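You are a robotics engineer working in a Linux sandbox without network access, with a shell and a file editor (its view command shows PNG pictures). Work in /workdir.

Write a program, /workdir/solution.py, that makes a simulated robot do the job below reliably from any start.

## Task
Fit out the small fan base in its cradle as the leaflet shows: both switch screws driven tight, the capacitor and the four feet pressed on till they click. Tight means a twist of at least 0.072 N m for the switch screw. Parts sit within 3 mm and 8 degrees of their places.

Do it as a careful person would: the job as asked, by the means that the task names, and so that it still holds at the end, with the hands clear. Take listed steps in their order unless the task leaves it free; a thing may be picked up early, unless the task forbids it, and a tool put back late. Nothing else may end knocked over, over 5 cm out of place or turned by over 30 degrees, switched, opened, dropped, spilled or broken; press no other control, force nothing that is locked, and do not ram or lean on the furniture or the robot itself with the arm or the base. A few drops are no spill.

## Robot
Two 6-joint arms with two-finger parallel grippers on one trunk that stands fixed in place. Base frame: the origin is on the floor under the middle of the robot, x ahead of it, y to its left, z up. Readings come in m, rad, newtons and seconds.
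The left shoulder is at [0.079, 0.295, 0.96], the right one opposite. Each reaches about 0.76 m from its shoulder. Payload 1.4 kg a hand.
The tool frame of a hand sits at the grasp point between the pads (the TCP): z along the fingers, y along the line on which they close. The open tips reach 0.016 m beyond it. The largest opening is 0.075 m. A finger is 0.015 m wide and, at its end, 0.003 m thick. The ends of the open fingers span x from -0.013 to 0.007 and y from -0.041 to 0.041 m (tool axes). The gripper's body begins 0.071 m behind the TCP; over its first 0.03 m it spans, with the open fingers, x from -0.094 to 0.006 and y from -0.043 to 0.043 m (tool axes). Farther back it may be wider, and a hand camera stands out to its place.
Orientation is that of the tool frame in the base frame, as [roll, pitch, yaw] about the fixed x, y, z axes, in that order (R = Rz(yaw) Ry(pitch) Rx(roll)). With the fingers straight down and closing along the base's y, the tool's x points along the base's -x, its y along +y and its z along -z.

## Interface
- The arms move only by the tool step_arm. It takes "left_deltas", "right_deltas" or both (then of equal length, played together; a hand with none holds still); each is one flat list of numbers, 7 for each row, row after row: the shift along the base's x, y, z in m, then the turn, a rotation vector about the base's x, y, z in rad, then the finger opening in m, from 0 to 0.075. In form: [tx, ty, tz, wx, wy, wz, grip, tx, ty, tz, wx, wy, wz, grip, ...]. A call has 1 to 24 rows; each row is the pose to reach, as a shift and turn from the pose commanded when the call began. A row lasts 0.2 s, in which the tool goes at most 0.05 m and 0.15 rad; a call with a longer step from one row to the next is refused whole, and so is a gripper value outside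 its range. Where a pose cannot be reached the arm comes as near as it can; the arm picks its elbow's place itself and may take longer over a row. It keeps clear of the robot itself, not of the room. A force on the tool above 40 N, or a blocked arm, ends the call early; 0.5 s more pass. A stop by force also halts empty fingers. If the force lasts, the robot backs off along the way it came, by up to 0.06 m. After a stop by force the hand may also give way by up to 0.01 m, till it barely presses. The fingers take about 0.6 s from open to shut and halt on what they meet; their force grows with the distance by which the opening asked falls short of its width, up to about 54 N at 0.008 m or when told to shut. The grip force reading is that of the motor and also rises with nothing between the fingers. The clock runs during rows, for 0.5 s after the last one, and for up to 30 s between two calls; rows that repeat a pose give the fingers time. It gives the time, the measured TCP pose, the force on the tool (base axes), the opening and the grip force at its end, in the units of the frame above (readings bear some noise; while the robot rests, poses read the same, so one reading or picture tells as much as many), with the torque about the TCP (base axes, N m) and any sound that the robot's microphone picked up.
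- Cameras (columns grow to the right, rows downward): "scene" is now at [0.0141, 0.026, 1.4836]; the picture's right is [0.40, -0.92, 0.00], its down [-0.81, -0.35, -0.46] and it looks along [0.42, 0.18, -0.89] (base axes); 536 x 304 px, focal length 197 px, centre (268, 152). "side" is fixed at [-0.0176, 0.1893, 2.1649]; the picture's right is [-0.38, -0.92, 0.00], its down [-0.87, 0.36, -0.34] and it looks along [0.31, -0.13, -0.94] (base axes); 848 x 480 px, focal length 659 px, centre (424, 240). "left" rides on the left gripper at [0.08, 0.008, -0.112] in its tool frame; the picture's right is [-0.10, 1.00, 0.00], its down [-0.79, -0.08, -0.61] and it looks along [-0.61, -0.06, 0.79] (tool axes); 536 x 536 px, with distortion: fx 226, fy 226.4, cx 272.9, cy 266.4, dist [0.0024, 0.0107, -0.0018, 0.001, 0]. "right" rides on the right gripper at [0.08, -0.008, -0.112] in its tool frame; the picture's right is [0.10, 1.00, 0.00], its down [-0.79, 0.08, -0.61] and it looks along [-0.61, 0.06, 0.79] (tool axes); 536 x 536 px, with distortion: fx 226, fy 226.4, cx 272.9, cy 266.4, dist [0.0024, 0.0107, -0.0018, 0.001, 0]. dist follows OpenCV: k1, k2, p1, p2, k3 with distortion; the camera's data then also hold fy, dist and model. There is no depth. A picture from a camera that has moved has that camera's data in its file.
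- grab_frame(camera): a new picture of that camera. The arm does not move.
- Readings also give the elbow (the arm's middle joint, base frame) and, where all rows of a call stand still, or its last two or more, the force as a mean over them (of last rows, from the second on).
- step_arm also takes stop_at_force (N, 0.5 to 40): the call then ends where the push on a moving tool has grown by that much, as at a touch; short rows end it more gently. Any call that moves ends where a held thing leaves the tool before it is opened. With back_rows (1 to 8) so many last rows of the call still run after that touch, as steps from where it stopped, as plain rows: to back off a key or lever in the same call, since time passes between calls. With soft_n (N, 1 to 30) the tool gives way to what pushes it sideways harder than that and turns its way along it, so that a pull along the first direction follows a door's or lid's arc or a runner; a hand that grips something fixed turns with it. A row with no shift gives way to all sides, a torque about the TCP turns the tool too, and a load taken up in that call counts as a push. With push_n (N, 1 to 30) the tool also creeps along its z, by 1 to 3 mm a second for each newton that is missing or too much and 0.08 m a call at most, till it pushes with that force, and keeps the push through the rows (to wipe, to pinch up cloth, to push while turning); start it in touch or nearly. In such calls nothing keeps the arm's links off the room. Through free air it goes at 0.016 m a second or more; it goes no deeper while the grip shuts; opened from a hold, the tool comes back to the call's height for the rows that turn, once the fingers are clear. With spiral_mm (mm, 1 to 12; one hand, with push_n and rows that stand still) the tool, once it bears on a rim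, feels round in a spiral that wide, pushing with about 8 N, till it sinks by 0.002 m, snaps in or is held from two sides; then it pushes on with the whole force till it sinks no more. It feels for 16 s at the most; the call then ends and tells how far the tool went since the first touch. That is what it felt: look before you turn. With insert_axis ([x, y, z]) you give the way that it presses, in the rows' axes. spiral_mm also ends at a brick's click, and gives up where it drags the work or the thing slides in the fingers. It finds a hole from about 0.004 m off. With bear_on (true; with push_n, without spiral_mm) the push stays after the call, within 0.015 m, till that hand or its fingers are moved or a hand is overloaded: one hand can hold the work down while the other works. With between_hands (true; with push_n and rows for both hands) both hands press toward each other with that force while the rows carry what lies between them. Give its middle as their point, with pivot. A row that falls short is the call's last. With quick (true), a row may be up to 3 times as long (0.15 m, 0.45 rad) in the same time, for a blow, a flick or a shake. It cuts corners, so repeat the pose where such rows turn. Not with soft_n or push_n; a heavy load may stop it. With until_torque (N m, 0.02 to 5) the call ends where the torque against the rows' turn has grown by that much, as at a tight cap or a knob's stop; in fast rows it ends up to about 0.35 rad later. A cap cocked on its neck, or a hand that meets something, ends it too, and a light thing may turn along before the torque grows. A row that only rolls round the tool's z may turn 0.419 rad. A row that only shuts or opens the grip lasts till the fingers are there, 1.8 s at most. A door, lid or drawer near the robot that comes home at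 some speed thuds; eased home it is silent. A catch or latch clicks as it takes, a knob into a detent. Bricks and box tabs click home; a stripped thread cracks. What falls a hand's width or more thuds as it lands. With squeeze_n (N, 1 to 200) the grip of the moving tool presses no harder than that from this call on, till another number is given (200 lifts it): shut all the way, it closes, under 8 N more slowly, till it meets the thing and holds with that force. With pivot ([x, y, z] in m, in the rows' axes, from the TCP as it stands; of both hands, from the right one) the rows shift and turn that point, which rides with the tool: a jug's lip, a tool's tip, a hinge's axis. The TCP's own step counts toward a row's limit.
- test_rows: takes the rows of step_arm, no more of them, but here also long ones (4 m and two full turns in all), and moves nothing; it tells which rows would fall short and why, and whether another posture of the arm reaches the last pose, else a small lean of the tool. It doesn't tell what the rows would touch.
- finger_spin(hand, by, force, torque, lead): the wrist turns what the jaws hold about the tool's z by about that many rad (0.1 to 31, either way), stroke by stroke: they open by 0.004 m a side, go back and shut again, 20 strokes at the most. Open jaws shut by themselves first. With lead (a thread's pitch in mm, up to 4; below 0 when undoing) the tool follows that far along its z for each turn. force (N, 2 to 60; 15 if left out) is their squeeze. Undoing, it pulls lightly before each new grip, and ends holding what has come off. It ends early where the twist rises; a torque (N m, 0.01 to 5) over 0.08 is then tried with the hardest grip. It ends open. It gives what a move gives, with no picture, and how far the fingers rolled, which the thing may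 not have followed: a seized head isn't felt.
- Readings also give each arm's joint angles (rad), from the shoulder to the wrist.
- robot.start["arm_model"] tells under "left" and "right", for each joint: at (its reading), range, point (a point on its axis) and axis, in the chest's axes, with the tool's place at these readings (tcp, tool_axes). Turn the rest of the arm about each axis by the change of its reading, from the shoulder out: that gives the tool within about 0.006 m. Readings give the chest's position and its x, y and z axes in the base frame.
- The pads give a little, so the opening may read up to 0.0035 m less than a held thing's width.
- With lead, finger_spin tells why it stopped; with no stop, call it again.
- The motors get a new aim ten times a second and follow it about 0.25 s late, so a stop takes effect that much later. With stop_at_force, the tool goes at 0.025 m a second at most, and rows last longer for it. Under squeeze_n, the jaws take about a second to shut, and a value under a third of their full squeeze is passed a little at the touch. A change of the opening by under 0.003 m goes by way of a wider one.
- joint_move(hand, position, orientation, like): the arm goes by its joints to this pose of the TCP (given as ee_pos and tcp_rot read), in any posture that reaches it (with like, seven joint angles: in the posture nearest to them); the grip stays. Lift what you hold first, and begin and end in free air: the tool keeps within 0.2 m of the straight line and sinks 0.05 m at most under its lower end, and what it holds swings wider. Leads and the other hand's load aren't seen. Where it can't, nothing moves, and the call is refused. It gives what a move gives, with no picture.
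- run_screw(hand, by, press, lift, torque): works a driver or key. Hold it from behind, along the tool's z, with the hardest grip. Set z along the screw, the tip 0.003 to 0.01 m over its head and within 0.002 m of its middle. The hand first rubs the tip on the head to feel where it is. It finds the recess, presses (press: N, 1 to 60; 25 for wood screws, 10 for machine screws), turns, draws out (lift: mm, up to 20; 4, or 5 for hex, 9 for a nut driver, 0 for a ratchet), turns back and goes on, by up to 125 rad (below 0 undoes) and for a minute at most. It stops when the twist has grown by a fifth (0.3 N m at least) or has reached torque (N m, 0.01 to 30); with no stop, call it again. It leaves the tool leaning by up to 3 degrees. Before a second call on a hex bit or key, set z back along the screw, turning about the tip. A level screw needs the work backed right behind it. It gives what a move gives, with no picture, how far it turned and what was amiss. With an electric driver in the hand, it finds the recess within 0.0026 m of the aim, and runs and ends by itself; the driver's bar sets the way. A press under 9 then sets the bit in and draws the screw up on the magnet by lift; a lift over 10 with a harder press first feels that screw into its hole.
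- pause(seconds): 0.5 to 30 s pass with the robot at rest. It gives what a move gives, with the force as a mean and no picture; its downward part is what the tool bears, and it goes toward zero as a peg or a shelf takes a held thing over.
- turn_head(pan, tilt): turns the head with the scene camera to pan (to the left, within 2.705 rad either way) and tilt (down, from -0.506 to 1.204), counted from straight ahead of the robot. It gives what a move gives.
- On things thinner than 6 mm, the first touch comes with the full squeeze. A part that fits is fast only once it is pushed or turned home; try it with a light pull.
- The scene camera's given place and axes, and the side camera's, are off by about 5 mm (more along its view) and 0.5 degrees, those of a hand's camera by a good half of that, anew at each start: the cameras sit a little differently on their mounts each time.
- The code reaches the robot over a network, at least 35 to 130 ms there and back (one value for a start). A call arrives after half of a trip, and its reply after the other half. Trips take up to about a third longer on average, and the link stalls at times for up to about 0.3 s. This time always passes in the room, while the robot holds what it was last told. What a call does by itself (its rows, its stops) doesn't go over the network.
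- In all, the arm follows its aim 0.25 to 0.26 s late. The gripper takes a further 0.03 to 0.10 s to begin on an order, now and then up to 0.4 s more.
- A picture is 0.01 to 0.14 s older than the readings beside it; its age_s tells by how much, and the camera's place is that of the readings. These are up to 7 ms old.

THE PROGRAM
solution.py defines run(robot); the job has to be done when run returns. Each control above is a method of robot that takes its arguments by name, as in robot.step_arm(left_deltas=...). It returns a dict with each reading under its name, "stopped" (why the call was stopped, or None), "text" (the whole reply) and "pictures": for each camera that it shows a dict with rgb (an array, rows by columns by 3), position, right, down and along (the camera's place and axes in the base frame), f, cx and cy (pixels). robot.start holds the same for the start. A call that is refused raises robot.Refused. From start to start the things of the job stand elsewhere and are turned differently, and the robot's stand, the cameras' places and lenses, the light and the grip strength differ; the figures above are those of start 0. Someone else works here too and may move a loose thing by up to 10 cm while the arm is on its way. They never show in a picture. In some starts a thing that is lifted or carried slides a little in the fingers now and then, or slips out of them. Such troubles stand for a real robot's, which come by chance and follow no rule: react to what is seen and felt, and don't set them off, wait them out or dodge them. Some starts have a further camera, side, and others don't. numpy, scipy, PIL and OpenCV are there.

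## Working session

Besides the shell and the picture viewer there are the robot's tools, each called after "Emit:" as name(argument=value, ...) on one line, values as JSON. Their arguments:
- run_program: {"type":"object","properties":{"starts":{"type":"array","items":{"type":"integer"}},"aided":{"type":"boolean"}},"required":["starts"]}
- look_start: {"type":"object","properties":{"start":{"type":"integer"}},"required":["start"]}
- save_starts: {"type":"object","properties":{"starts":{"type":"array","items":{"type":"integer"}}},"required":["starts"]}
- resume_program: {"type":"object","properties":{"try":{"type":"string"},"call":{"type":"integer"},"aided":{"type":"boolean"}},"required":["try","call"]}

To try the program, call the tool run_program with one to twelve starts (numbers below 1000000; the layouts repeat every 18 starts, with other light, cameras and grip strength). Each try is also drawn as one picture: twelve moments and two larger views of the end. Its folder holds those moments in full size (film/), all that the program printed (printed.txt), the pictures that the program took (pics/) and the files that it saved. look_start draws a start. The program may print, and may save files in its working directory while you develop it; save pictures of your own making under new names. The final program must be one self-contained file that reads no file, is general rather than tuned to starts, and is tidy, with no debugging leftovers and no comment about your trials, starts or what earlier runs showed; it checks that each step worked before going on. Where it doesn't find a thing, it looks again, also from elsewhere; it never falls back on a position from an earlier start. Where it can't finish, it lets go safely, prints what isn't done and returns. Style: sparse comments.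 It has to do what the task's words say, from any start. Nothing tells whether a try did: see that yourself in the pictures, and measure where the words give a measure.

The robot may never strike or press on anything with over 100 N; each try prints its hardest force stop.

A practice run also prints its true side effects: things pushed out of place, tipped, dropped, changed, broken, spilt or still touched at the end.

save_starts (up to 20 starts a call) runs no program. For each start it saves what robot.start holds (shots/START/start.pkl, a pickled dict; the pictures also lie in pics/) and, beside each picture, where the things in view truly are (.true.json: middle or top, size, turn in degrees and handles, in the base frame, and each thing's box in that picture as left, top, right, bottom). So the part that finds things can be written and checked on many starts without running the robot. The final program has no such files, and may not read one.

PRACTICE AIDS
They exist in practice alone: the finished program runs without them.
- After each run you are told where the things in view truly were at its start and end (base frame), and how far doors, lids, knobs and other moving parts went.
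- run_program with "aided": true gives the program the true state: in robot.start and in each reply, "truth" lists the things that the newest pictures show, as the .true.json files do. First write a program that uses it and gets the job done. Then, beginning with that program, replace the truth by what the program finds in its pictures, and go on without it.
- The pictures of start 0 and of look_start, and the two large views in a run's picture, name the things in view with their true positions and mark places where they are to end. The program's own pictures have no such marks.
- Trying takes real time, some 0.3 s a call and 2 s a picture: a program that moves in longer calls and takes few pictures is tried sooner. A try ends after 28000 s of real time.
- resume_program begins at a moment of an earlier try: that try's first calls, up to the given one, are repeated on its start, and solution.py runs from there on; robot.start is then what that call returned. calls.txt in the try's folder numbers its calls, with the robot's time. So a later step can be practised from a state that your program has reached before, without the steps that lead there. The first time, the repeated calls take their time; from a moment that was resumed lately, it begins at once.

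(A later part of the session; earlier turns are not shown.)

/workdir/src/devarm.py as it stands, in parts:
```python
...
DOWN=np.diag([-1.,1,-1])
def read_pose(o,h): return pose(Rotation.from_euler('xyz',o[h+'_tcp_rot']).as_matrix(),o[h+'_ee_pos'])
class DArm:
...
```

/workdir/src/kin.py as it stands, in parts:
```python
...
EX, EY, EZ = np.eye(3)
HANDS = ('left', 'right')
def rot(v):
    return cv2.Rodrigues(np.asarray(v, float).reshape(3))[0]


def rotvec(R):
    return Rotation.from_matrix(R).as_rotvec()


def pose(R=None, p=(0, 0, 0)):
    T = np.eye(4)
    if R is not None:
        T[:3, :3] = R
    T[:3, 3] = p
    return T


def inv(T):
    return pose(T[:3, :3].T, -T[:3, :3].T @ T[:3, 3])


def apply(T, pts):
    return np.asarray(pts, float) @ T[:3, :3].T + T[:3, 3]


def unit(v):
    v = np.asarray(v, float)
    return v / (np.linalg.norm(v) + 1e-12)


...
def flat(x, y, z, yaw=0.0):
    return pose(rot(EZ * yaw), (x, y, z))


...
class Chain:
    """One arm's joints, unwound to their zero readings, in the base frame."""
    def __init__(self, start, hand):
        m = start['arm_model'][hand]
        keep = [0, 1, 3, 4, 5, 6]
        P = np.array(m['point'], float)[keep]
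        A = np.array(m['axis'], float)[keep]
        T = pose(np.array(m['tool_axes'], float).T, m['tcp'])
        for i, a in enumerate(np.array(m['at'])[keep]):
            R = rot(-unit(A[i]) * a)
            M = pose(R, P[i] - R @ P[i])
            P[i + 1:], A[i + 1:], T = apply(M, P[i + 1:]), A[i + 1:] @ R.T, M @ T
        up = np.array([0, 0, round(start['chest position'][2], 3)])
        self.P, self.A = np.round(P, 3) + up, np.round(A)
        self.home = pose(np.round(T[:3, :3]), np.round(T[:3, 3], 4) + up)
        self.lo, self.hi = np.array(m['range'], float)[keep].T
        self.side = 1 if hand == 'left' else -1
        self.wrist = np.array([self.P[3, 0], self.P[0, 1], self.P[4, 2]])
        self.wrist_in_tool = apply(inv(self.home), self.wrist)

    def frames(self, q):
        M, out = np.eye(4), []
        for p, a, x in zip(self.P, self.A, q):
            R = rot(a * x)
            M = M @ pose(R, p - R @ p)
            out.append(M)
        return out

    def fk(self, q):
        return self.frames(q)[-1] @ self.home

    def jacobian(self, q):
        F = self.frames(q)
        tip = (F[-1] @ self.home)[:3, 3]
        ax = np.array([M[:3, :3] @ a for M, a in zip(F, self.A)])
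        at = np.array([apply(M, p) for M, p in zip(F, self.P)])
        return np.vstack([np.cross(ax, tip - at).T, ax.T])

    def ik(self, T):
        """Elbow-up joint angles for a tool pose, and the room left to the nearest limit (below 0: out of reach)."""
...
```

```bash
cd /workdir; cat > src/shape.py <<'E'


# ---------------------------------------------------------------- shapes (dimensions in mm)

MM = 1e-3


def rect(w, d, r=0.0, at=(0, 0)):
    if r <= 0:
        return np.array([[w, -d], [w, d], [-w, d], [-w, -d]]) / 2 + at
    a = np.linspace(0, math.pi / 2, 5)
    arcs = [np.c_[sx * (w / 2 - r) + r * np.cos(a + k * math.pi / 2), sy * (d / 2 - r) + r * np.sin(a + k * math.pi / 2)]
            for k, (sx, sy) in enumerate([(1, 1), (-1, 1), (-1, -1), (1, -1)])]
    return np.vstack(arcs) + at


def disc(d, at=(0, 0), n=16):
    a = np.arange(n) * 2 * math.pi / n
    return np.c_[np.cos(a), np.sin(a)] * d / 2 * 2 / (1 + math.cos(math.pi / n)) + at


class Shape:
    """Convex solids, and points along the edges that a camera can see."""

    def __init__(self, step=2.0):
        self.step, self.solids, self.faces, self.rows = step, [], [], []

    def edge(self, a, b, n1, n2, outline_only):
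        k = max(1, round(np.linalg.norm(b - a) / self.step + 0.013))
        for s in (np.arange(k) + 0.5) / k:
            self.rows.append(np.r_[(a + s * (b - a)) * MM, unit(b - a), n1, n2, outline_only])

    def prism(self, low, z0, z1, high=None, T=None, edges='tbs', solid=True, inward=False):
        """edges: t, b, s for the top, bottom and sides; a capital takes them only where they form an outline."""
        T = np.eye(4) if T is None else T
        high = low if high is None else high
        n = len(low)
        A, B = apply(T, np.c_[low, np.full(n, z0)]), apply(T, np.c_[high, np.full(n, z1)])
        A2, B2, up = np.roll(A, -1, 0), np.roll(B, -1, 0), T[:3, 2]
        N = np.cross(B2 - A, B - A2)
        N *= (-1 if inward else 1) / np.linalg.norm(N, axis=1)[:, None]
        for i in range(n):
            if 't' in edges.lower():
                self.edge(B[i], B2[i], up, N[i], 'T' in edges)
            if 'b' in edges.lower():
                self.edge(A[i], A2[i], -up, N[i], 'B' in edges)
            if 's' in edges.lower():
                self.edge(A[i], B[i], N[i - 1], N[i], 'S' in edges or N[i - 1] @ N[i] > 0.8)
        if solid:
            normals = np.vstack([N, up, -up])
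            self.solids.append(np.c_[normals, np.sum(normals * np.vstack([A, B[0], A[0]]), 1) * MM])
            self.faces.append([np.array([A[i], A2[i], B2[i], B[i]]) * MM for i in range(n)] + [B * MM, A[::-1] * MM])
        return self

    def mark(self, poly, z, T=None):
        T = np.eye(4) if T is None else T
        A = apply(T, np.c_[poly, np.full(len(poly), z)])
        for a, b in zip(A, np.roll(A, -1, 0)):
            self.edge(a, b, T[:3, 2], T[:3, 2], False)
        return self

    def done(self):
        E = np.array(self.rows).reshape(-1, 13)
        self.P, self.tan, self.n1, self.n2, self.outline = E[:, :3], E[:, 3:6], E[:, 6:9], E[:, 9:12], E[:, 12] > 0
        self.corners = [np.vstack(f[-2:]) for f in self.faces]
        self.balls = np.array([np.r_[c.mean(0), np.linalg.norm(c - c.mean(0), axis=1).max()] for c in self.corners])
        return self

    def blocks(self, pts, eye, grow=0.0):
        """Which of the points are hidden from the eye."""
        hid = np.zeros(len(pts), bool)
        ray = eye - pts
        length = np.linalg.norm(ray, axis=1)
        ray = ray / length[:, None]
        for planes, ball in zip(self.solids, self.balls):
            to = ball[:3] - pts
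            along = np.sum(to * ray, 1)
            near = np.nonzero((np.sum(to * to, 1) - np.maximum(along, 0) ** 2 < (ball[3] + 2 * abs(grow)) ** 2) & ~hid)[0]
            if len(near):
                rate = ray[near] @ planes[:, :3].T
                t = (planes[:, 3] + grow - pts[near] @ planes[:, :3].T) / np.where(abs(rate) < 1e-9, 1e-9, rate)
                enter = np.where(rate <= -1e-9, t, 0).max(1).clip(0)
                leave = np.minimum(np.where(rate > -1e-9, t, 9).min(1), length[near])
                hid[near] = leave > enter
        return hid

    def seen(self, eye):
        ray = eye - self.P
        ray /= np.linalg.norm(ray, axis=1)[:, None]
        f1, f2 = np.sum(ray * self.n1, 1), np.sum(ray * self.n2, 1)
        idx = np.nonzero(np.where(self.outline, (f1 > 0) != (f2 > 0), np.maximum(f1, f2) > 0.05))[0]
        return idx[~self.blocks(self.P[idx] + ray[idx] * 4e-4, eye, -5e-5)]

    def depth(self, pts):
        """Signed distance of the points from the solids (never more than the true one)."""
        d = np.full(len(pts), 1.0)
        for planes in self.solids:
            d = np.minimum(d, (pts @ planes[:, :3].T - planes[:, 3]).max(1))
        return d
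E
cat > src/see.py <<'E'


# ---------------------------------------------------------------- pictures

class View:
    """A picture, its camera's pose T and the shapes that may hide things in it."""

    def __init__(self, pic):
        self.rgb = pic['rgb']
        self.f = np.array([pic['f'], pic.get('fy', pic['f'])], float)
        self.c = np.array([pic['cx'], pic['cy']], float)
        self.dist = np.array(pic.get('dist', np.zeros(5)), float)
        U, _, V = np.linalg.svd(np.array([pic['right'], pic['down'], pic['along']], float).T)
        self.told = pose(U @ V, pic['position'])
        self.T = self.told.copy()
        self.img = cv2.GaussianBlur(self.rgb.astype(np.float32), (0, 0), 0.6)
        self.img *= 170 / max(np.percentile(self.img, 90), 20)
        self.hiders = []

    def pixels(self, X):
        x, y = (X[:, :2] / np.maximum(X[:, 2:], 1e-3)).clip(-3, 3).T
        k1, k2, p1, p2, k3 = self.dist
        r = x * x + y * y
        g = 1 + r * (k1 + r * (k2 + r * k3))
        return np.c_[x * g + 2 * p1 * x * y + p2 * (r + 2 * x * x), y * g + p1 * (r + 2 * y * y) + 2 * p2 * x * y] * self.f + self.c

    def project(self, pts):
        return self.pixels(apply(inv(self.T), np.atleast_2d(pts)))

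    def rays(self, uv):
        K = np.array([[self.f[0], 0, self.c[0]], [0, self.f[1], self.c[1]], [0, 0, 1]])
        n = cv2.undistortPoints(np.asarray(uv, float).reshape(-1, 1, 2), K, self.dist)[:, 0]
        return np.c_[n, np.ones(len(n))] @ self.T[:3, :3].T

    def on_level(self, uv, z):
        d = self.rays(uv)
        return self.T[:3, 3] + d * ((z - self.T[2, 3]) / np.minimum(d[:, 2], -1e-3))[:, None]

    def inside(self, uv, rim=3):
        h, w = self.rgb.shape[:2]
        return (uv[:, 0] > rim) & (uv[:, 0] < w - 1 - rim) & (uv[:, 1] > rim) & (uv[:, 1] < h - 1 - rim)

    def hidden(self, pts, but=None):
        hid = np.zeros(len(pts), bool)
        for shape, T, grow in self.hiders:
            if T is not but:
                back = inv(T)
                hid |= shape.blocks(apply(back, pts), apply(back, self.T[:3, 3]), grow)
        return hid

    def colours(self, uv):
        uv = np.asarray(uv, np.float32)
        rows = uv.reshape(len(uv), -1, 2)
        out = cv2.remap(self.img, rows[..., 0], rows[..., 1], cv2.INTER_LINEAR, borderMode=cv2.BORDER_REPLICATE)
        return out.reshape(uv.shape[:-1] + (3,))

    def visible(self, shape, T):
        idx = shape.seen(apply(inv(T), self.T[:3, 3]))
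        pts = apply(T, shape.P[idx])
        X = apply(inv(self.T), pts)
        ok = self.inside(self.pixels(X)) & (X[:, 2] > 0.01)
        ok[ok] = ~self.hidden(pts[ok])
        return idx[ok]

    def contour(self, shape, T, idx):
        M = inv(self.T) @ T
        X = apply(M, shape.P[idx])
        uv = self.pixels(X)
        t = self.pixels(X + shape.tan[idx] @ M[:3, :3].T * 1e-4) - uv
        t /= np.linalg.norm(t, axis=1)[:, None] + 1e-12
        return X, uv, t[:, ::-1] * (1, -1)

    def edges(self, uv, n, reach):
        """For each point the offset along its normal to the likeliest edge, and that edge's contrast."""
        s = np.arange(-math.ceil(reach * 2) - 2, math.ceil(reach * 2) + 3) * 0.5
        line = uv[:, None] + n[:, None] * s[:, None]
        t = (n[:, ::-1] * (1, -1))[:, None]
        c = (self.colours(line) + self.colours(line + t * 0.8) + self.colours(line - t * 0.8)) / 3
        g = np.linalg.norm(c[:, 2:] - c[:, :-2], axis=2)
        mid, s = g[:, 1:-1], s[2:-2]
        score = np.sqrt(mid) * ((mid >= g[:, :-2]) & (mid > g[:, 2:])) * np.exp(-0.7 * (s / reach) ** 2)
        k, i = score.argmax(1), np.arange(len(uv))
        a, b, c = g[i, k], g[i, k + 1], g[i, k + 2]
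        return s[k] + 0.25 * (a - c) / np.minimum(a - 2 * b + c, -1e-6), b * (score[i, k] > 0)


def twist(x):
    return pose(rot(x[3:]), x[:3])


def untwist(T):
    return np.r_[T[:3, 3], rotvec(T[:3, :3])]


class Fit:
    def __init__(self, T, info, share, count):
        self.T, self.info, self.share, self.count = T, info, share, count


def fit_edges(shape, T, views, sigma, reaches=(5, 3, 2, 1.5, 1.5), prior=None):
    """Move a shape onto the pictures' edges. sigma: how far it may stray from the prior, in its own axes."""
    prior = T if prior is None else prior
    stiff = np.diag(1 / np.square(sigma)) if np.ndim(sigma) == 1 else sigma
    info, share, count, seen = np.zeros((6, 6)), 0.0, 0, None
    for turn, reach in enumerate(reaches):
        if turn % 2 == 0:
            seen = [v.visible(shape, T) for v in views]
        J, r, g = [], [], []
        for v, idx in zip(views, seen):
            if len(idx):
                X, uv, n = v.contour(shape, T, idx)
                off, contrast = v.edges(uv, n, reach)
                m = n * v.f / X[:, 2:]
                m = np.c_[m, -np.sum(m * X[:, :2], 1) / X[:, 2]] @ v.T[:3, :3].T @ T[:3, :3]
                J.append(np.c_[m, np.cross(shape.P[idx], m)])
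                r.append(off)
                g.append(contrast)
        if not J:
            return Fit(T, info, 0.0, 0)
        J, r, g = np.vstack(J), np.concatenate(r), np.concatenate(g)
        trust = np.clip((g - 3) / 20, 0, 1)
        x, away = np.zeros(6), untwist(inv(prior) @ T)
        for scale in (0.6 * reach, 0.35 * reach, 0.25 * reach):
            w = trust / (1 + ((r - J @ x) / scale) ** 2) ** 2 / max(0.6, 0.3 * reach) ** 2
            info = J.T @ (J * w[:, None])
            x = np.linalg.solve(info + stiff, J.T @ (w * r) - stiff @ away)
        T = T @ twist(x)
        count = len(r)
        share = float(np.mean((abs(r - J @ x) < 0.8) & (g > 6)))
    return Fit(T, info, share, count)


def swing_to_match(shape, T, view, span, rolls=(0.0,)):
    """Turn the camera so that the shape's edges lie on the picture's; the search covers span pixels either way."""
    img = cv2.GaussianBlur(view.img, (0, 0), 1.0)
    gx, gy = cv2.Sobel(img, cv2.CV_32F, 1, 0, scale=0.125), cv2.Sobel(img, cv2.CV_32F, 0, 1, scale=0.125)
    maps = []
    for a in np.arange(8) * math.pi / 8:
        along = np.linalg.norm(gx * math.cos(a) + gy * math.sin(a), axis=2)
        across = np.linalg.norm(gy * math.cos(a) - gx * math.sin(a), axis=2)
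        maps.append(cv2.GaussianBlur(np.clip(along - across, 0, 12), (0, 0), 1.2))
    maps = np.pad(np.array(maps), ((0, 0), (1, 1), (1, 1)))
    idx = view.visible(shape, T)
    if len(idx) < 20:
        return view.T
    idx = idx[::max(1, len(idx) // 250)]
    X, uv, n = view.contour(shape, T, idx)
    kind = np.round(np.arctan2(n[:, 1], n[:, 0]) * 8 / math.pi).astype(int) % 8
    aim = unit(X.mean(0))
    a = unit(np.cross(aim, EY))
    steps = np.arange(-span, span + 1, 2.5) / view.f[0]
    turns = np.array([i * a + j * np.cross(aim, a) + r * aim for i in steps for j in steps for r in rolls])
    R = Rotation.from_rotvec(turns).as_matrix()
    px = np.round(view.pixels(np.einsum('kij,nj->kni', R, X).reshape(-1, 3))).astype(int).reshape(len(R), -1, 2) + 1
    score = maps[kind, px[..., 1].clip(0, maps.shape[1] - 1), px[..., 0].clip(0, maps.shape[2] - 1)].sum(1)
    return view.T @ pose(R[score.argmax()].T)
E
cat > tmp/dev.py <<'E'
import sys,pickle,json,glob,time,os
for f in os.environ.get('SRC','kin shape see').split(): exec(open(f'/workdir/src/{f}.py').read())
np.set_printoptions(precision=2,suppress=True,linewidth=170)
def read_pose(o,h): return pose(Rotation.from_euler('xyz',o[h+'_tcp_rot']).as_matrix(),o[h+'_ee_pos'])
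def overlay(v,items,box=None,k=3,size=None):
    if box is None:
        uv=np.vstack([v.project(apply(T,s.P)) for s,T in items[:1]]);lo=uv.min(0);hi=uv.max(0);c=(lo+hi)/2;r=max(hi-lo)/2*1.15+8
        box=[int(c[0]-r),int(c[1]-r),int(c[0]-r)+int(2*r),int(c[1]-r)+int(2*r)]
    x0,y0,x1,y1=box
    if size: k=size/(x1-x0)
    M=np.array([[k,0,k*(0.5-x0)-0.5],[0,k,k*(0.5-y0)-0.5]])
    im=cv2.warpAffine(v.rgb,M,(int(round((x1-x0)*k)),int(round((y1-y0)*k))),flags=cv2.INTER_CUBIC).astype(np.float32)
    im=(255*np.clip(im/max(np.percentile(im,99.5),1),0,1)**0.8).astype(np.uint8)[...,::-1].copy()
    for j,(s,T) in enumerate(items):
        idx=v.visible(s,T)
        if len(idx)==0: continue
        for p in v.project(apply(T,s.P[idx]))@M[:,:2].T+M[:,2]:
            cv2.circle(im,(int(p[0]*16),int(p[1]*16)),12,[(255,0,255),(0,255,0),(0,0,255),(255,128,0)][j%4],-1,cv2.LINE_AA,4)
    return im[::-1,::-1].copy() if v.rgb.shape[0]==536 else im
def mosaic(T,out,n=None):
    n=n or int(np.ceil(np.sqrt(len(T))));H=max(t.shape[0] for t in T);W=max(t.shape[1] for t in T)
    T=[np.pad(t,((0,H-t.shape[0]),(0,W-t.shape[1]),(0,0))) for t in T]
    while len(T)%n: T.append(T[0]*0)
    cv2.imwrite(out,np.vstack([np.hstack(T[i:i+n]) for i in range(0,len(T),n)]))
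def refine(build,par,free,obs,sig,iters=6,reach=(3,2,2,1.5,1.5,1.5,1.5,1.5),psig=2.0):
    """obs: list of [views,T]; poses marginalised, shape parameters shared"""
    par=dict(par);p0=dict(par)
    for it in range(iters):
        S=build(par);D=[]
        for k in free:
            S2=build({**par,k:par[k]+1e-4});D.append((S2.P-S.P)/1e-4 if S2.P.shape==S.P.shape else S.P*0)
        D=np.array(D);H=np.eye(len(free))/psig**2;b=np.array([p0[k]-par[k] for k in free])/psig**2;res=[]
        for ob in obs:
            if len(ob)<3: ob.append(ob[1])
            f=fit_edges(S,ob[1],ob[0],sig,reaches=(reach[it],1.5),prior=ob[2]);ob[1]=T=f.T
            JJ=[];rr=[];ww=[]
            for v in ob[0]:
                idx=v.visible(S,T)
                if len(idx)==0: continue
                X,uv,n=v.contour(S,T,idx);off,g=v.edges(uv,n,reach[it])
                m=n*v.f/X[:,2:];m=np.c_[m,-np.sum(m*X[:,:2],1)/X[:,2]]@v.T[:3,:3].T@T[:3,:3]
                JJ.append(np.c_[m,np.cross(S.P[idx],m),np.einsum('kni,ni->nk',D[:,idx],m)]);rr.append(off)
                ww.append(np.clip((g-3)/20,0,1)/(1+(off/(0.45*reach[it]))**2)**2/0.36)
            if not JJ: continue
            J=np.vstack(JJ);r=np.concatenate(rr);w=np.concatenate(ww)
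            A=J.T@(J*w[:,None]);c=J.T@(w*r);st=np.diag(1/np.square(sig));A[:6,:6]+=st;c[:6]-=st@untwist(inv(ob[2])@T)
            G=A[6:,:6]@np.linalg.inv(A[:6,:6]);H+=A[6:,6:]-G@A[:6,6:];b+=c[6:]-G@c[:6]
            res.append((np.sqrt((w*r*r).sum()/w.sum()),f.share))
        x=np.linalg.solve(H,b)
        for k,d in zip(free,x): par[k]+=d*1.3
    sd=np.sqrt(np.diag(np.linalg.inv(H)))
    print('rms,share',np.mean(res,0),' '.join(f'{k}={par[k]:.2f}({s:.2f})' for k,s in zip(free,sd)))
    return par
E
cat > tmp/fitbase.py <<'E'
exec(open('/workdir/tmp/dev.py').read())
def build(p):
    s=Shape(3.0);top=80
    s.prism(rect(p['W'],200,p['r']),p['zb'],top,edges='tBS',solid=False)
    s.prism(rect(p['W']-2*p['t'],200-2*p['t'],p['r']-p['t']),p['zf'],top,edges='t',solid=False,inward=True)
    s.rows=[r for r in s.rows if not (r[0]>0.06 and abs(r[1])<0.01 and r[2]>0.07)]
    o,i=rect(p['W'],200,p['r']),rect(p['W']-2*p['t'],200-2*p['t'],p['r']-p['t'])
    for k in range(len(o)):
        s.prism(np.array([i[k-1],o[k-1],o[k],i[k]]),p['zb'],top,edges='')
    s.prism(rect(p['W'],200,p['r']),p['zb']-0.5,p['zb']-0.3,edges='',solid=False)
    for sx in (-1,1):
        for sy in (-1,1):
            at=(sx*p['a'],sy*p['b'])
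            s.prism(disc(p['pd'],at),p['zf'],p['zp'],edges='t').mark(disc(p['ph'],at),p['zp'])
        s.prism(rect(p['bw'],p['bl'],3,(p['kx'],sx*p['by'])),p['zf'],p['bz'],edges='t').mark(disc(p['hd'],(p['kx'],sx*p['hy']),12),p['bz'])
    for k in (-1.5,-0.5,0.5,1.5):
        s.prism(rect(p['sw'],p['sl'],0,(p['kx'],k*p['pitch'])),p['zs'],p['zf'],edges='TB',solid=False,inward=True)
    s.mark(disc(p['cd'],(p['cx'],0),24),p['zf'])
    return s.done()
par=dict(W=150,r=20,t=3,zb=37,zf=40,zs=38,a=56,b=80.5,pd=13.5,ph=6.6,zp=77,bw=15,bl=22,kx=-34,by=57,bz=50,hd=5,hy=61.5,sw=20.4,sl=16.3,pitch=21.7,cd=23.5,cx=43)
BASES={9:(0.371,0.499,45),14:(0.468,0.133,0),5:(0.615,0.046,0),16:(0.512,0.035,0)}
HAND=Shape().prism(rect(100,130,0,(-45,0)),-200,-60,edges='')
def hand(g):
    s=Shape().prism(rect(100,130,0,(-45,0)),-200,-66,edges='')
    for y in (-1,1): s.prism(rect(60,40,0,(-25,y*(g*500+20))),-70,16,rect(10,4,0,(0,y*(g*500+2))),edges='')
    return s.done()
if __name__=='__main__':
  S=build(par);obs=[];meta=[];ims=[]
  for st in (9,14,16,5):
    start,logs=pickle.load(open(f'runs/005_start{st}/log.pkl','rb'))
    x,y,a=BASES[st];B=flat(x,y,0.74,math.radians(a))
    for h,log in logs.items():
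        for i,e in enumerate(log):
            if e[0]!='snap': continue
            v=View(e[1]);tool=read_pose(e[2],h);C=inv(v.told)@tool;H=hand(e[2][h+'_finger_gap'])
            v.hiders=[(H,v.T@C,0.003)]
            v.T=swing_to_match(S,B,v,35,(-0.06,-0.03,0,0.03,0.06));v.hiders=[(H,v.T@C,0.003)]
            f=fit_edges(S,B,[v],[.02]*3+[.1]*3,reaches=(10,8,6,5,4,3,2,2))
            v.T=B@inv(f.T)@v.T;v.hiders=[(H,v.T@C,0.003)]
            if f.share>0.35: obs.append([[v],B]);meta.append((st,h,log[i-1][1],e[2],log[i-2][2] if log[i-2][0]=='snap' else None))
            print(round(f.share,2),end=' ')
  print(len(obs))
  par=refine(build,par,list(par),obs,[.02]*3+[.1]*3,iters=7)
  S=build(par);out=[]
  for ob,m in zip(obs,meta):
      v=ob[0][0];f=fit_edges(S,ob[1],[v],[.02]*3+[.1]*3)
      out.append(dict(start=m[0],hand=m[1],cmd=m[2],o=m[3],cam_in_base=inv(f.T)@v.T,told=v.told,share=f.share,info=f.info));ob[1]=f.T
  print(np.array([o['share'] for o in out]))
  pickle.dump(out,open('tmp/calib.pkl','wb'))
  pickle.dump([(ob[0][0].__dict__,ob[1]) for ob in obs],open('tmp/baseviews.pkl','wb')) if 0 else None
  mosaic([overlay(ob[0][0],[(S,ob[1])],size=780) for ob in obs[3:140:36]],'tmp/a.png')
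E
time python3 tmp/fitbase.py
```

```text
0.69 0.58 0.73 0.81 0.73 0.76 0.69 0.75 0.81 0.81 0.77 0.77 0.66 0.77 0.88 0.72 0.71 0.65 0.86 0.71 0.81 0.82 0.79 0.8 0.66 0.73 0.69 0.71 0.73 0.81 0.78 0.58 0.69 0.6 0.82 0.74 0.54 0.53 0.82 0.81 0.61 0.62 0.78 0.71 0.63 0.74 0.49 0.63 0.82 0.53 0.67 0.54 0.83 0.5 0.68 0.76 0.81 0.81 0.69 0.65 0.67 0.72 0.85 0.57 0.72 0.73 0.72 0.74 0.45 0.81 0.74 0.83 0.71 0.65 0.67 0.67 0.71 0.78 0.68 0.6 0.66 0.72 0.75 0.74 0.47 0.69 0.3 0.74 0.67 0.69 0.52 0.76 0.77 0.44 0.7 0.61 0.49 0.58 0.6 0.73 0.65 0.58 0.67 0.78 0.68 0.58 0.58 0.68 0.58 0.66 0.62 0.69 0.77 0.75 0.42 0.33 0.67 0.63 0.61 0.67 0.64 0.71 0.72 0.69 0.77 0.41 0.61 0.74 0.64 0.7 0.68 0.37 0.75 0.68 0.66 0.74 0.7 0.72 0.64 0.77 0.68 0.64 0.67 0.68 0.68 0.65 0.66 0.6 0.69 0.67 0.65 0.68 0.6 0.67 0.71 0.69 0.66 0.66 0.45 0.69 0.7 0.71 0.65 0.73 0.73 0.65 0.67 0.72 0.7 0.66 0.75 0.74 0.61 0.61 0.61 0.6 0.65 0.62 0.46 0.62 0.64 0.45 0.5 0.61 0.53 0.56 184
rms,share [0.24 0.82] W=150.08(0.02) r=24.58(0.02) t=2.70(0.00) zb=35.91(0.02) zf=38.98(0.02) zs=38.77(0.02) a=55.93(0.01) b=80.95(0.01) pd=13.96(0.01) ph=6.23(0.01) zp=76.68(0.01) bw=14.04(0.02) bl=23.02(0.02) kx=-34.01(0.01) by=56.42(0.01) bz=53.34(0.01) hd=4.83(0.02) hy=60.96(0.01) sw=20.39(0.02) sl=16.30(0.02) pitch=21.95(0.01) cd=23.36(0.02) cx=43.94(0.02)
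[0.87 0.66 0.93 0.96 0.9  0.95 0.9  1.   0.99 0.97 0.96 0.92 0.87 0.94 0.99 0.91 0.84 0.87 0.99 0.92 0.97 0.96 0.94 0.99 0.88 0.89 0.87 0.89 0.91 0.86 0.91 0.64 0.91
 0.58 0.96 0.89 0.51 0.87 0.99 0.95 0.6  0.66 0.93 0.87 0.89 0.91 0.5  0.86 0.92 0.53 0.91 0.88 0.97 0.89 0.87 0.92 0.95 0.96 0.86 0.86 0.88 0.87 0.95 0.63 0.88 0.91
 0.92 0.9  0.53 0.93 0.95 1.   0.85 0.81 0.86 0.83 0.84 0.88 0.82 0.91 0.84 0.86 0.93 0.9  0.5  0.84 0.9  0.81 0.85 0.64 0.92 0.88 0.57 0.84 0.64 0.85 0.66 0.86 0.89
 0.85 0.82 0.81 0.92 0.84 0.82 0.83 0.86 0.6  0.85 0.66 0.86 0.94 0.94 0.88 0.85 0.82 0.88 0.84 0.79 0.84 0.88 0.87 0.87 0.86 0.7  0.9  0.91 0.9  0.85 0.4  0.91 0.87
 0.87 0.87 0.84 0.82 0.83 0.91 0.88 0.87 0.83 0.86 0.83 0.86 0.86 0.83 0.87 0.82 0.81 0.84 0.84 0.85 0.85 0.83 0.83 0.83 0.85 0.87 0.87 0.82 0.92 0.87 0.86 0.85 0.87
 0.86 0.86 0.89 0.87 0.91 0.78 0.75 0.74 0.74 0.78 0.71 0.77 0.75 0.77 0.55 0.8  0.77 0.59 0.75]
real	1m35.800s
user	1m28.451s
sys	0m6.476s
```

View /workdir/tmp/a.png

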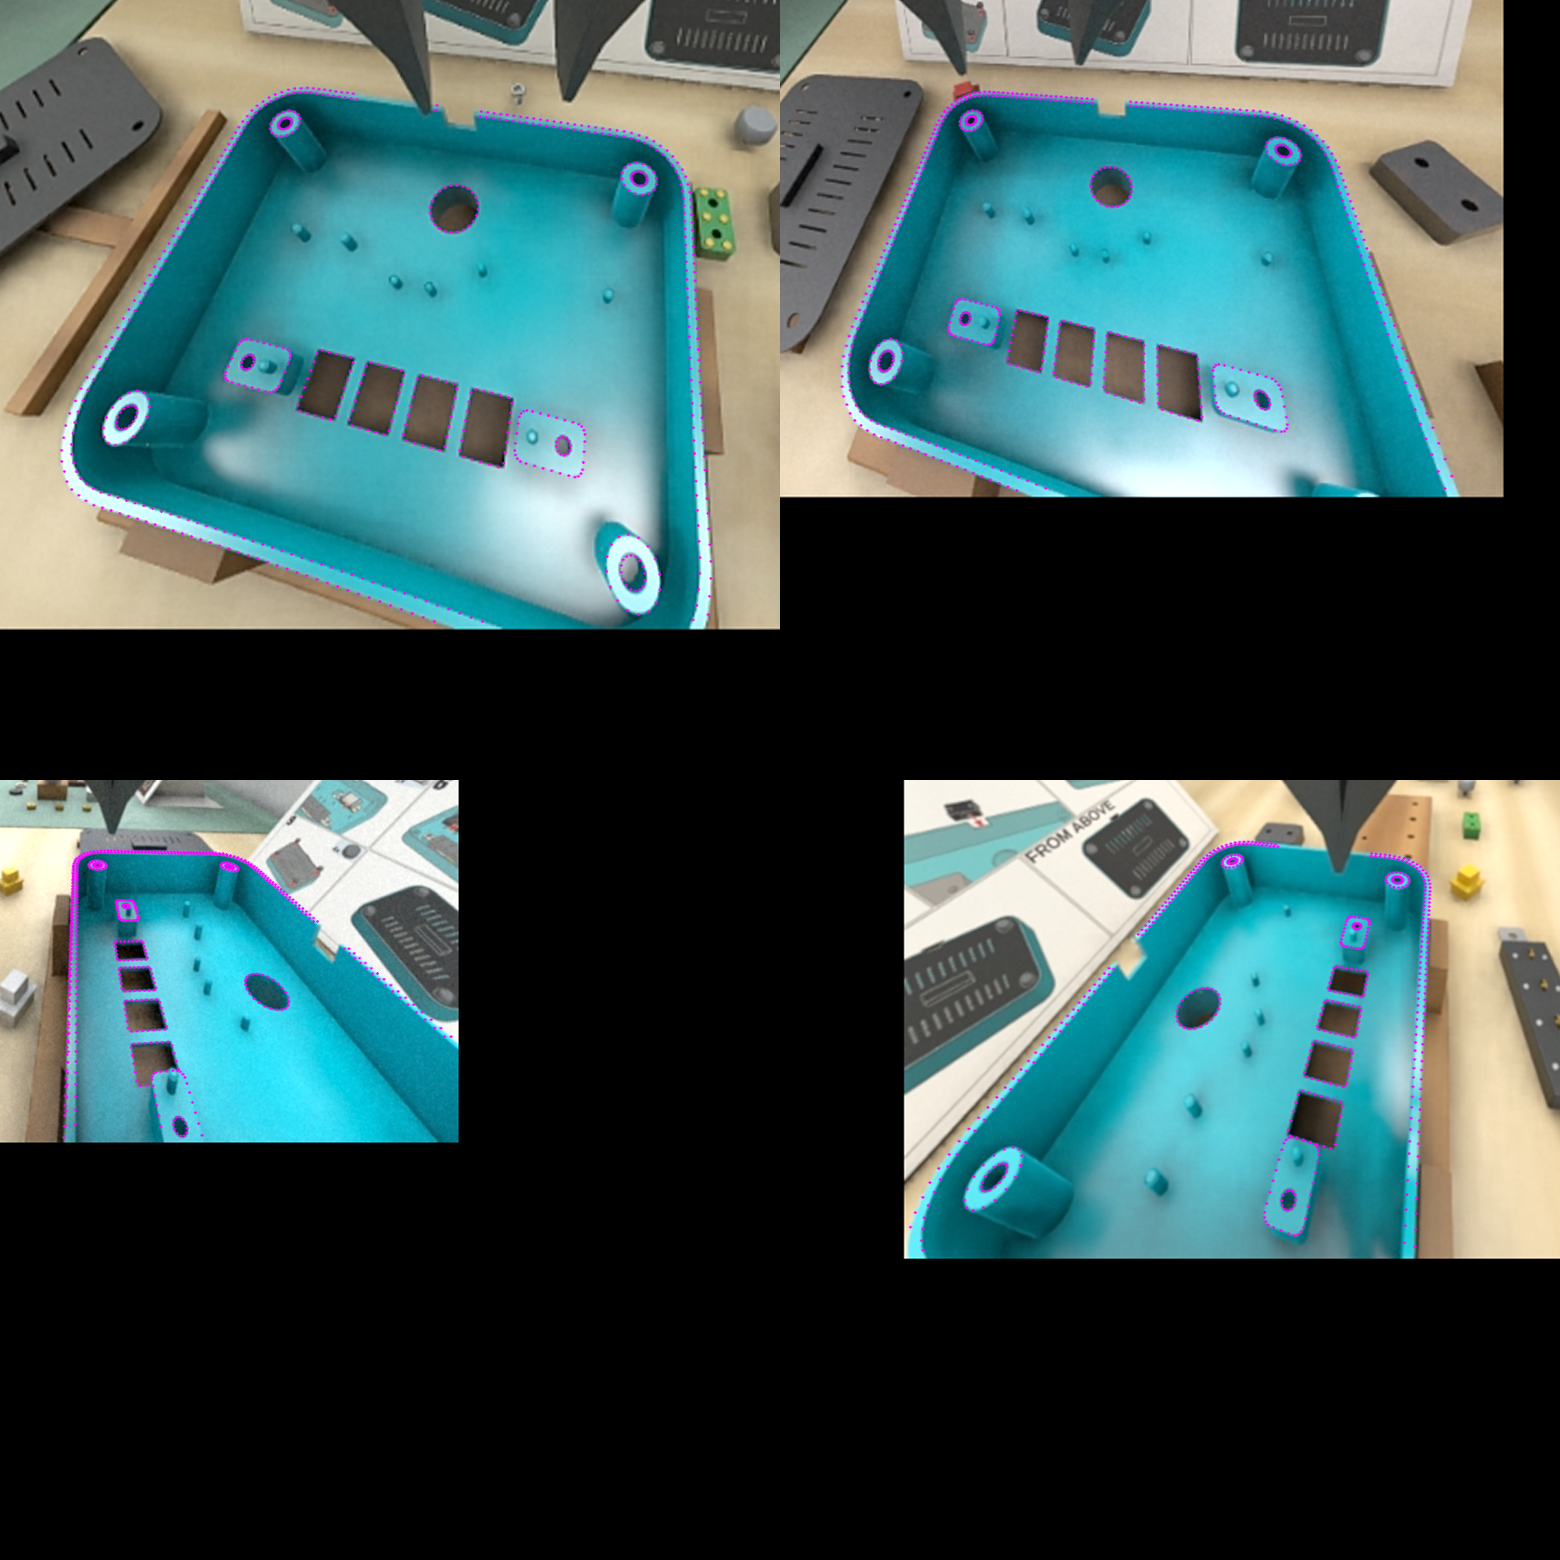

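```bash
cd /workdir; cat > tmp/cal.py <<'E'
exec(open('/workdir/tmp/dev.py').read())
D=[d for d in pickle.load(open('tmp/calib.pkl','rb')) if d['share']>0.77]
BASES={9:(0.371,0.499,45),14:(0.468,0.133,0),5:(0.615,0.046,0),16:(0.512,0.035,0)}
MASS=[(1,[0,0,0.13],1.47),(2,[-0.05,0,0.12],0.98),(3,[0,0,0.04],0.47),(4,[0,0,0],0.4),(5,None,0.6)]
def grav(c,q):
    F=c.frames(q);ax=np.array([M[:3,:3]@a for M,a in zip(F,c.A)]);at=np.array([apply(M,p) for M,p in zip(F,c.P)])
    tau=np.zeros(6)
    for i,off,m in MASS:
        x=apply(F[5]@c.home,[-0.04,0,-0.09]) if off is None else apply(F[i],(c.P[i] if i<4 else c.wrist)+off)
        tau[:i+1]+=np.sum(ax[:i+1]*np.cross(x-at[:i+1],[0,0,-9.81*m]),1)
    return tau
for st in (9,14,16,5):
  start=pickle.load(open(f'shots/{st}/start.pkl','rb'))
  for h in HANDS:
    E=[d for d in D if d['start']==st and d['hand']==h]
    if len(E)<25: continue
    c=Chain(start,h)
    Ts=[read_pose(d['o'],h) for d in E];Q=np.array([c.ik(T)[0] for T in Ts]);QC=np.array([c.ik(d['cmd'])[0] for d in E])
    Ms=np.array([untwist(inv(T)@d['told']) for T,d in zip(Ts,E)]);M0=twist(Ms.mean(0))
    G=np.array([grav(c,q) for q in Q]);x0,y0,a=BASES[st]
    print('==',st,h,len(E),'mount',Ms.mean(0)*1e3,'sd',Ms.std(0)*1e3)
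    def res(x,use):
        x=x*use
        B=flat(x0+x[0],y0+x[1],0.74,math.radians(a)+x[2]);out=[]
        for q,qc,g,d in zip(Q,QC,G,E):
            qq=q+x[3:9]+x[15:21]*g+x[21:27]*np.tanh(g/0.05)+x[27:33]*(qc-q)+x[33:39]*(q-Q.mean(0))+x[45:51]*np.sin(q*2)+x[51:57]*np.cos(q*2)
            C=twist(x[39:45])@c.fk(qq)@M0@twist(x[9:15])
            e=untwist(inv(B@d['cam_in_base'])@C);out.append(np.r_[e[:3]+np.cross(e[3:],[0,0,0.14]),e[3:]*0.15])
        return np.r_[np.ravel(out)*1e3,x*1.0]
    for name,sl in [('none',[(0,3)]),('offs+mount',[(0,15)]),('+compl',[(0,21)]),('+gravsign',[(0,27)]),('+motor',[(0,33)]),('+scale',[(0,39)]),('+root',[(0,45)]),('+harm',[(0,57)])]:
        use=np.zeros(57)
        for i,j in sl: use[i:j]=1
        s=least_squares(res,np.zeros(57),args=(use,),loss='soft_l1',f_scale=0.5)
        r=s.fun[:-57].reshape(-1,6);print(name,'pos rms mm',np.sqrt((r[:,:3]**2).mean(0)),'rot mrad',np.sqrt((r[:,3:]**2).mean(0))/0.15)
        if name in('+scale',): print(np.round(s.x[3:39].reshape(-1,6)*1e3,1),s.x[:3]*1e3)
E
time python3 tmp/cal.py
```

```text
== 9 left 33 mount [  79.41    8.22 -111.35 -496.85 -547.23 1601.83] sd [0.34 0.62 0.39 1.19 1.1  1.24]
none pos rms mm [2.82 4.16 2.44] rot mrad [41.68 19.78 35.85]
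offs+mount pos rms mm [0.82 0.77 0.69] rot mrad [3.21 4.07 3.54]
+compl pos rms mm [0.77 0.75 0.6 ] rot mrad [3.13 3.46 3.29]
+gravsign pos rms mm [0.73 0.73 0.62] rot mrad [2.48 3.51 3.01]
+motor pos rms mm [0.48 0.32 0.36] rot mrad [1.45 1.93 1.77]
+scale pos rms mm [0.46 0.29 0.34] rot mrad [1.53 1.84 1.91]
[[   0.1    8.8   -9.6   41.9   -8.2   23.1]
 [  -1.2   -0.9   -3.    -2.2   19.3  -14.1]
 [   0.    -2.     5.4    1.8  -67.6    0.1]
 [  -0.     8.8   -9.6    2.4    2.2   -3.7]
 [-405.6 -116.7  -50.2  -61.3  -61.3  -99.7]
 [  -2.    17.5   -0.5    0.2  -27.6   -0.4]] [-11.61  -2.73  -1.41]
+root pos rms mm [0.43 0.19 0.31] rot mrad [1.16 1.67 1.34]
+harm pos rms mm [0.43 0.2  0.28] rot mrad [1.18 1.53 1.35]
== 14 left 29 mount [  80.39    7.42 -111.6  -496.91 -547.41 1600.56] sd [0.62 0.31 0.3  1.61 1.18 1.  ]
none pos rms mm [2.57 7.6  3.34] rot mrad [55.44 34.81 44.64]
offs+mount pos rms mm [1.11 1.91 0.74] rot mrad [6.44 3.12 3.  ]
+compl pos rms mm [0.95 1.86 0.64] rot mrad [6.66 2.84 3.36]
+gravsign pos rms mm [0.93 1.83 0.67] rot mrad [6.41 2.9  3.43]
+motor pos rms mm [0.75 1.84 0.58] rot mrad [6.27 2.48 2.67]
+scale pos rms mm [0.66 1.71 0.62] rot mrad [5.98 2.28 2.66]
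[[  -2.    38.7  -16.1   65.8    5.3    1. ]
 [  -0.2   -2.3    0.2    0.1    1.    -0.4]
 [  -0.    -6.9    5.6    7.6 -104.4   -1.9]
 [  -0.    38.7  -16.1    2.4   -0.1  -23.8]
 [-340.3  -85.   -26.7  -75.3 -122.   -75.4]
 [  -8.5   43.9   -1.     5.7  -39.6   -0.1]] [-17.63   7.08  -1.92]
+root pos rms mm [0.64 1.61 0.5 ] rot mrad [5.8  2.03 2.06]
+harm pos rms mm [0.65 1.25 0.51] rot mrad [4.93 1.9  1.99]
== 16 left 28 mount [  80.4     8.23 -111.68 -496.81 -547.52 1602.42] sd [0.32 0.27 0.21 1.02 0.85 0.68]
none pos rms mm [3.49 9.13 2.49] rot mrad [54.24 25.46 35.87]
offs+mount pos rms mm [1.34 1.78 0.6 ] rot mrad [4.86 4.71 3.1 ]
+compl pos rms mm [1.31 1.81 0.62] rot mrad [4.82 4.55 3.41]
+gravsign pos rms mm [1.3  1.81 0.62] rot mrad [4.9  4.54 3.43]
+motor pos rms mm [1.   1.59 0.47] rot mrad [3.5  3.14 2.71]
+scale pos rms mm [0.97 1.51 0.37] rot mrad [3.49 2.88 2.5 ]
[[   4.7  -11.1    3.6  -18.6   16.8    1.4]
 [   3.2    0.5   -3.     1.7    1.6   -1.1]
 [  -0.     2.9   -4.4    0.3  -27.    -2.1]
 [  -0.   -11.1    3.6  -41.3   -0.3   -8.5]
 [-338.3  -38.1  -77.5  -96.3 -130.7 -154.8]
 [  -7.7  -21.5   -2.3   -5.   -12.6   -1.3]] [21.25  4.11 -2.76]
+root pos rms mm [0.96 1.47 0.41] rot mrad [3.38 2.79 2.4 ]
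+harm pos rms mm [0.33 0.78 0.26] rot mrad [2.48 1.35 1.21]
== 5 left 36 mount [  80.25    8.52 -111.63 -495.37 -548.02 1601.28] sd [0.52 0.33 0.25 1.04 1.27 0.73]
none pos rms mm [1.56 3.8  1.84] rot mrad [21.19  6.95 29.36]
offs+mount pos rms mm [1.17 0.79 0.74] rot mrad [2.1  2.88 1.71]
+compl pos rms mm [1.17 0.77 0.72] rot mrad [1.8  2.75 1.63]
+gravsign pos rms mm [1.16 0.77 0.72] rot mrad [1.83 2.74 1.62]
+motor pos rms mm [0.42 0.28 0.29] rot mrad [1.36 1.42 1.2 ]
+scale pos rms mm [0.41 0.27 0.29] rot mrad [1.35 1.4  1.2 ]
[[  -1.1    1.4   -4.9    1.1   11.6  -15.9]
 [   1.9   -0.    -0.     4.6   -6.    15.2]
 [   0.     0.2    1.6    2.    42.5   -1.5]
 [  -0.     1.4   -4.9   10.6    0.3   -7.7]
 [-544.8  -69.8  -56.7  -63.5 -129.1 -104. ]
 [  -1.7    3.6    1.8   -0.5   12.8   -1.1]] [-1.64 -3.21  1.17]
+root pos rms mm [0.39 0.21 0.26] rot mrad [1.15 1.41 1.04]
+harm pos rms mm [0.38 0.2  0.24] rot mrad [1.12 1.32 1.07]
real	4m18.188s
user	4m31.585s
sys	0m0.548s
```

```bash
cd /workdir; cat >> tmp/dev.py <<'E'
def plot(xs,ys,title='',cols=None,size=(330,240),line=False):
    W,H=size;im=np.full((H,W,3),255,np.uint8);xs=np.asarray(xs,float);ys=np.asarray(ys,float)
    x0,x1,y0,y1=xs.min(),xs.max()+1e-9,ys.min(),ys.max()+1e-9
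    f=lambda x,y:(int(35+(x-x0)/(x1-x0)*(W-45)),int(H-20-(y-y0)/(y1-y0)*(H-40)))
    if x0<0<x1: cv2.line(im,f(0,y0),f(0,y1),(200,200,200))
    if y0<0<y1: cv2.line(im,f(x0,0),f(x1,0),(200,200,200))
    if ys.ndim==1: ys=ys[:,None]
    for k in range(ys.shape[1]):
      for i,(x,y) in enumerate(zip(xs,ys[:,k])):
        c=[(255,0,0),(0,0,255),(0,160,0),(0,0,0),(200,0,200),(0,180,180)][k if cols is None else int(cols[i])]
        cv2.circle(im,f(x,y),2,c,-1)
        if line and i: cv2.line(im,f(xs[i-1],ys[i-1,k]),f(x,y),c)
    for t,p in ((title,(60,12)),(f'{y1:.3g}',(0,24)),(f'{y0:.3g}',(0,H-20)),(f'{x0:.3g}',(30,H-4)),(f'{x1:.3g}',(W-45,H-4))): cv2.putText(im,t,p,0,0.42,(0,0,0),1)
    return im
E
cat > tmp/cal2.py <<'E'
exec(open('/workdir/tmp/dev.py').read())
D=[d for d in pickle.load(open('tmp/calib.pkl','rb')) if d['share']>0.8]
BASES={9:(0.371,0.499,45),14:(0.468,0.133,0),5:(0.615,0.046,0),16:(0.512,0.035,0)}
MASS=[(1,[0,0,0.13],1.47),(2,[-0.05,0,0.12],0.98),(3,[0,0,0.04],0.47),(4,[0,0,0],0.4),(5,None,0.6)]
def grav(c,q):
    F=c.frames(q);ax=np.array([M[:3,:3]@a for M,a in zip(F,c.A)]);at=np.array([apply(M,p) for M,p in zip(F,c.P)])
    tau=np.zeros(6)
    for i,off,m in MASS:
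        x=apply(F[5]@c.home,[-0.04,0,-0.09]) if off is None else apply(F[i],(c.P[i] if i<4 else c.wrist)+off)
        tau[:i+1]+=np.sum(ax[:i+1]*np.cross(x-at[:i+1],[0,0,-9.81*m]),1)
    return tau
ims=[]
for st in (9,14,16,5):
    start=pickle.load(open(f'shots/{st}/start.pkl','rb'));h='left'
    E=[d for d in D if d['start']==st and d['hand']==h]
    c=Chain(start,h)
    Ts=[read_pose(d['o'],h) for d in E];Q=np.array([c.ik(T)[0] for T in Ts]);QC=np.array([c.ik(d['cmd'])[0] for d in E])
    M0=twist(np.array([untwist(inv(T)@d['told']) for T,d in zip(Ts,E)]).mean(0))
    G=np.array([grav(c,q) for q in Q]);x0,y0,a=BASES[st];S=np.sign(QC-Q)
    def dq(x):
        B=flat(x0+x[0],y0+x[1],0.74,math.radians(a)+x[2])
        return np.array([c.ik(B@d['cam_in_base']@inv(M0@twist(x[3:9])))[0] for d in E])-Q
    Js=np.array([c.jacobian(q) for q in Q]);Js[:,3:]*=0.15
    x=np.zeros(9)
    for it in range(3):
        d0=dq(x);dd=np.array([(dq(x+1e-5*e)-d0)/1e-5 for e in np.eye(9)])
        feats=np.stack([np.ones_like(G),G,np.tanh(G/0.03),S],2)
        A=np.zeros((len(E),6,9+24));A[:,:,:9]=-dd.transpose(1,2,0)
        for j in range(6): A[:,j,9+4*j:13+4*j]=feats[:,j]
        AA=(Js@A).reshape(-1,33);bb=(Js@d0[...,None]).ravel();w=np.ones(len(bb))
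        pri=np.r_[[1e-2]*3,[0.15]*3,[0.1]*3,[0.01]*24]
        for k in range(8):
            s=np.linalg.solve(AA.T@(AA*w[:,None])+np.diag(pri**2),AA.T@(w*bb)-pri**2*np.r_[x,np.zeros(24)]);r=bb-AA@s
            w=np.repeat(1/(1+(r.reshape(-1,6)**2).sum(1)/1e-3**2),6)
        x+=s[:9]
    print(st,x*1e3);print(s[9:].reshape(6,4).T*1e3);print(np.linalg.norm(r.reshape(-1,6),axis=1)*1e3)
    d0=dq(x)
    for j in range(6): ims.append(plot(G[:,j] if j else Q[:,0],d0[:,j]*1e3,f'st{st} j{j} vs grav',cols=S[:,j]>0,size=(270,220)))
mosaic(ims,'tmp/a.png',6)
E
time python3 tmp/cal2.py
```

```text
9 [-12.09  -2.92  -1.47   1.68  -1.25  -2.89  -1.45   5.43   3.02]
[[-0.08 -3.61 -4.67 42.28 -9.44 44.81]
 [ 0.    0.81  3.72  3.44 14.62 -0.  ]
 [ 0.   -3.61 -4.67  2.09  0.54 -0.37]
 [-2.78 -2.54 -0.64 -0.87 -1.08 -1.2 ]]
[1.17 0.9  0.59 0.63 0.24 0.59 0.92 0.73 0.4  1.37 1.08 0.44 0.5  0.89 0.44 1.52 1.92 1.92 0.99 0.52 1.7  0.45 0.46 0.87 0.71 0.72 0.61 0.55 0.3  1.7  0.39 1.17 0.45]
14 [-17.55   6.85  -1.14  -0.24  -2.9    0.66   2.07   1.32   1.05]
[[-1.54  3.48 -5.94 66.93  7.5   2.36]
 [ 0.    0.46  1.35  3.54 -4.05 -0.04]
 [ 0.    3.48 -5.94  3.13 -1.32 -0.99]
 [-2.76 -2.48 -0.04 -0.81 -2.46 -1.42]]
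[0.82 1.03 1.07 2.3  1.19 0.99 0.88 2.84 1.44 0.65 0.89 0.76 1.65 1.61 9.41 2.13 2.57 1.   0.57 2.33 4.25 0.88 0.62 1.06 1.04 1.25 0.53 0.54 2.08]
16 [20.74  4.34 -2.83  3.17 -0.32 -2.34  0.16  0.91 -0.46]
[[  4.68   0.3   -4.46 -29.8   16.86   2.  ]
 [  0.     0.41  -1.32   6.86  -3.18   0.03]
 [  0.     0.3   -4.46 -29.8    0.91   1.4 ]
 [ -2.9   -0.97  -0.95  -1.01  -2.89  -2.25]]
[ 0.37  0.65  0.22  0.85  0.76  1.03  0.47  0.93  0.37  0.82  0.35  0.56  0.41  0.87  0.93  0.59  0.36  0.67  0.89  0.94 10.67  2.    0.21  0.3   0.75  0.47  0.27]
5 [-1.66 -3.01  0.74 -0.    0.01  0.28  3.84  3.27  2.94]
[[ -1.75  -0.25  -3.66   5.28  11.02 -32.21]
 [  0.     0.38   1.5    3.84   8.8   -0.07]
 [  0.    -0.25  -3.66   5.28   0.58  -1.29]
 [ -2.66  -1.45  -0.16  -0.43  -1.75  -1.7 ]]
[1.11 0.53 0.63 0.79 0.97 0.66 0.48 0.58 0.6  0.48 1.33 0.32 0.29 0.53 1.31 0.88 0.8  0.35 0.53 0.49 0.51 0.24 0.49 1.59 0.74 0.32 0.77 0.72 0.39 0.46 0.45 0.57 0.59
 0.31 2.01 0.21]
real	0m0.539s
user	0m0.633s
sys	0m0.052s
```

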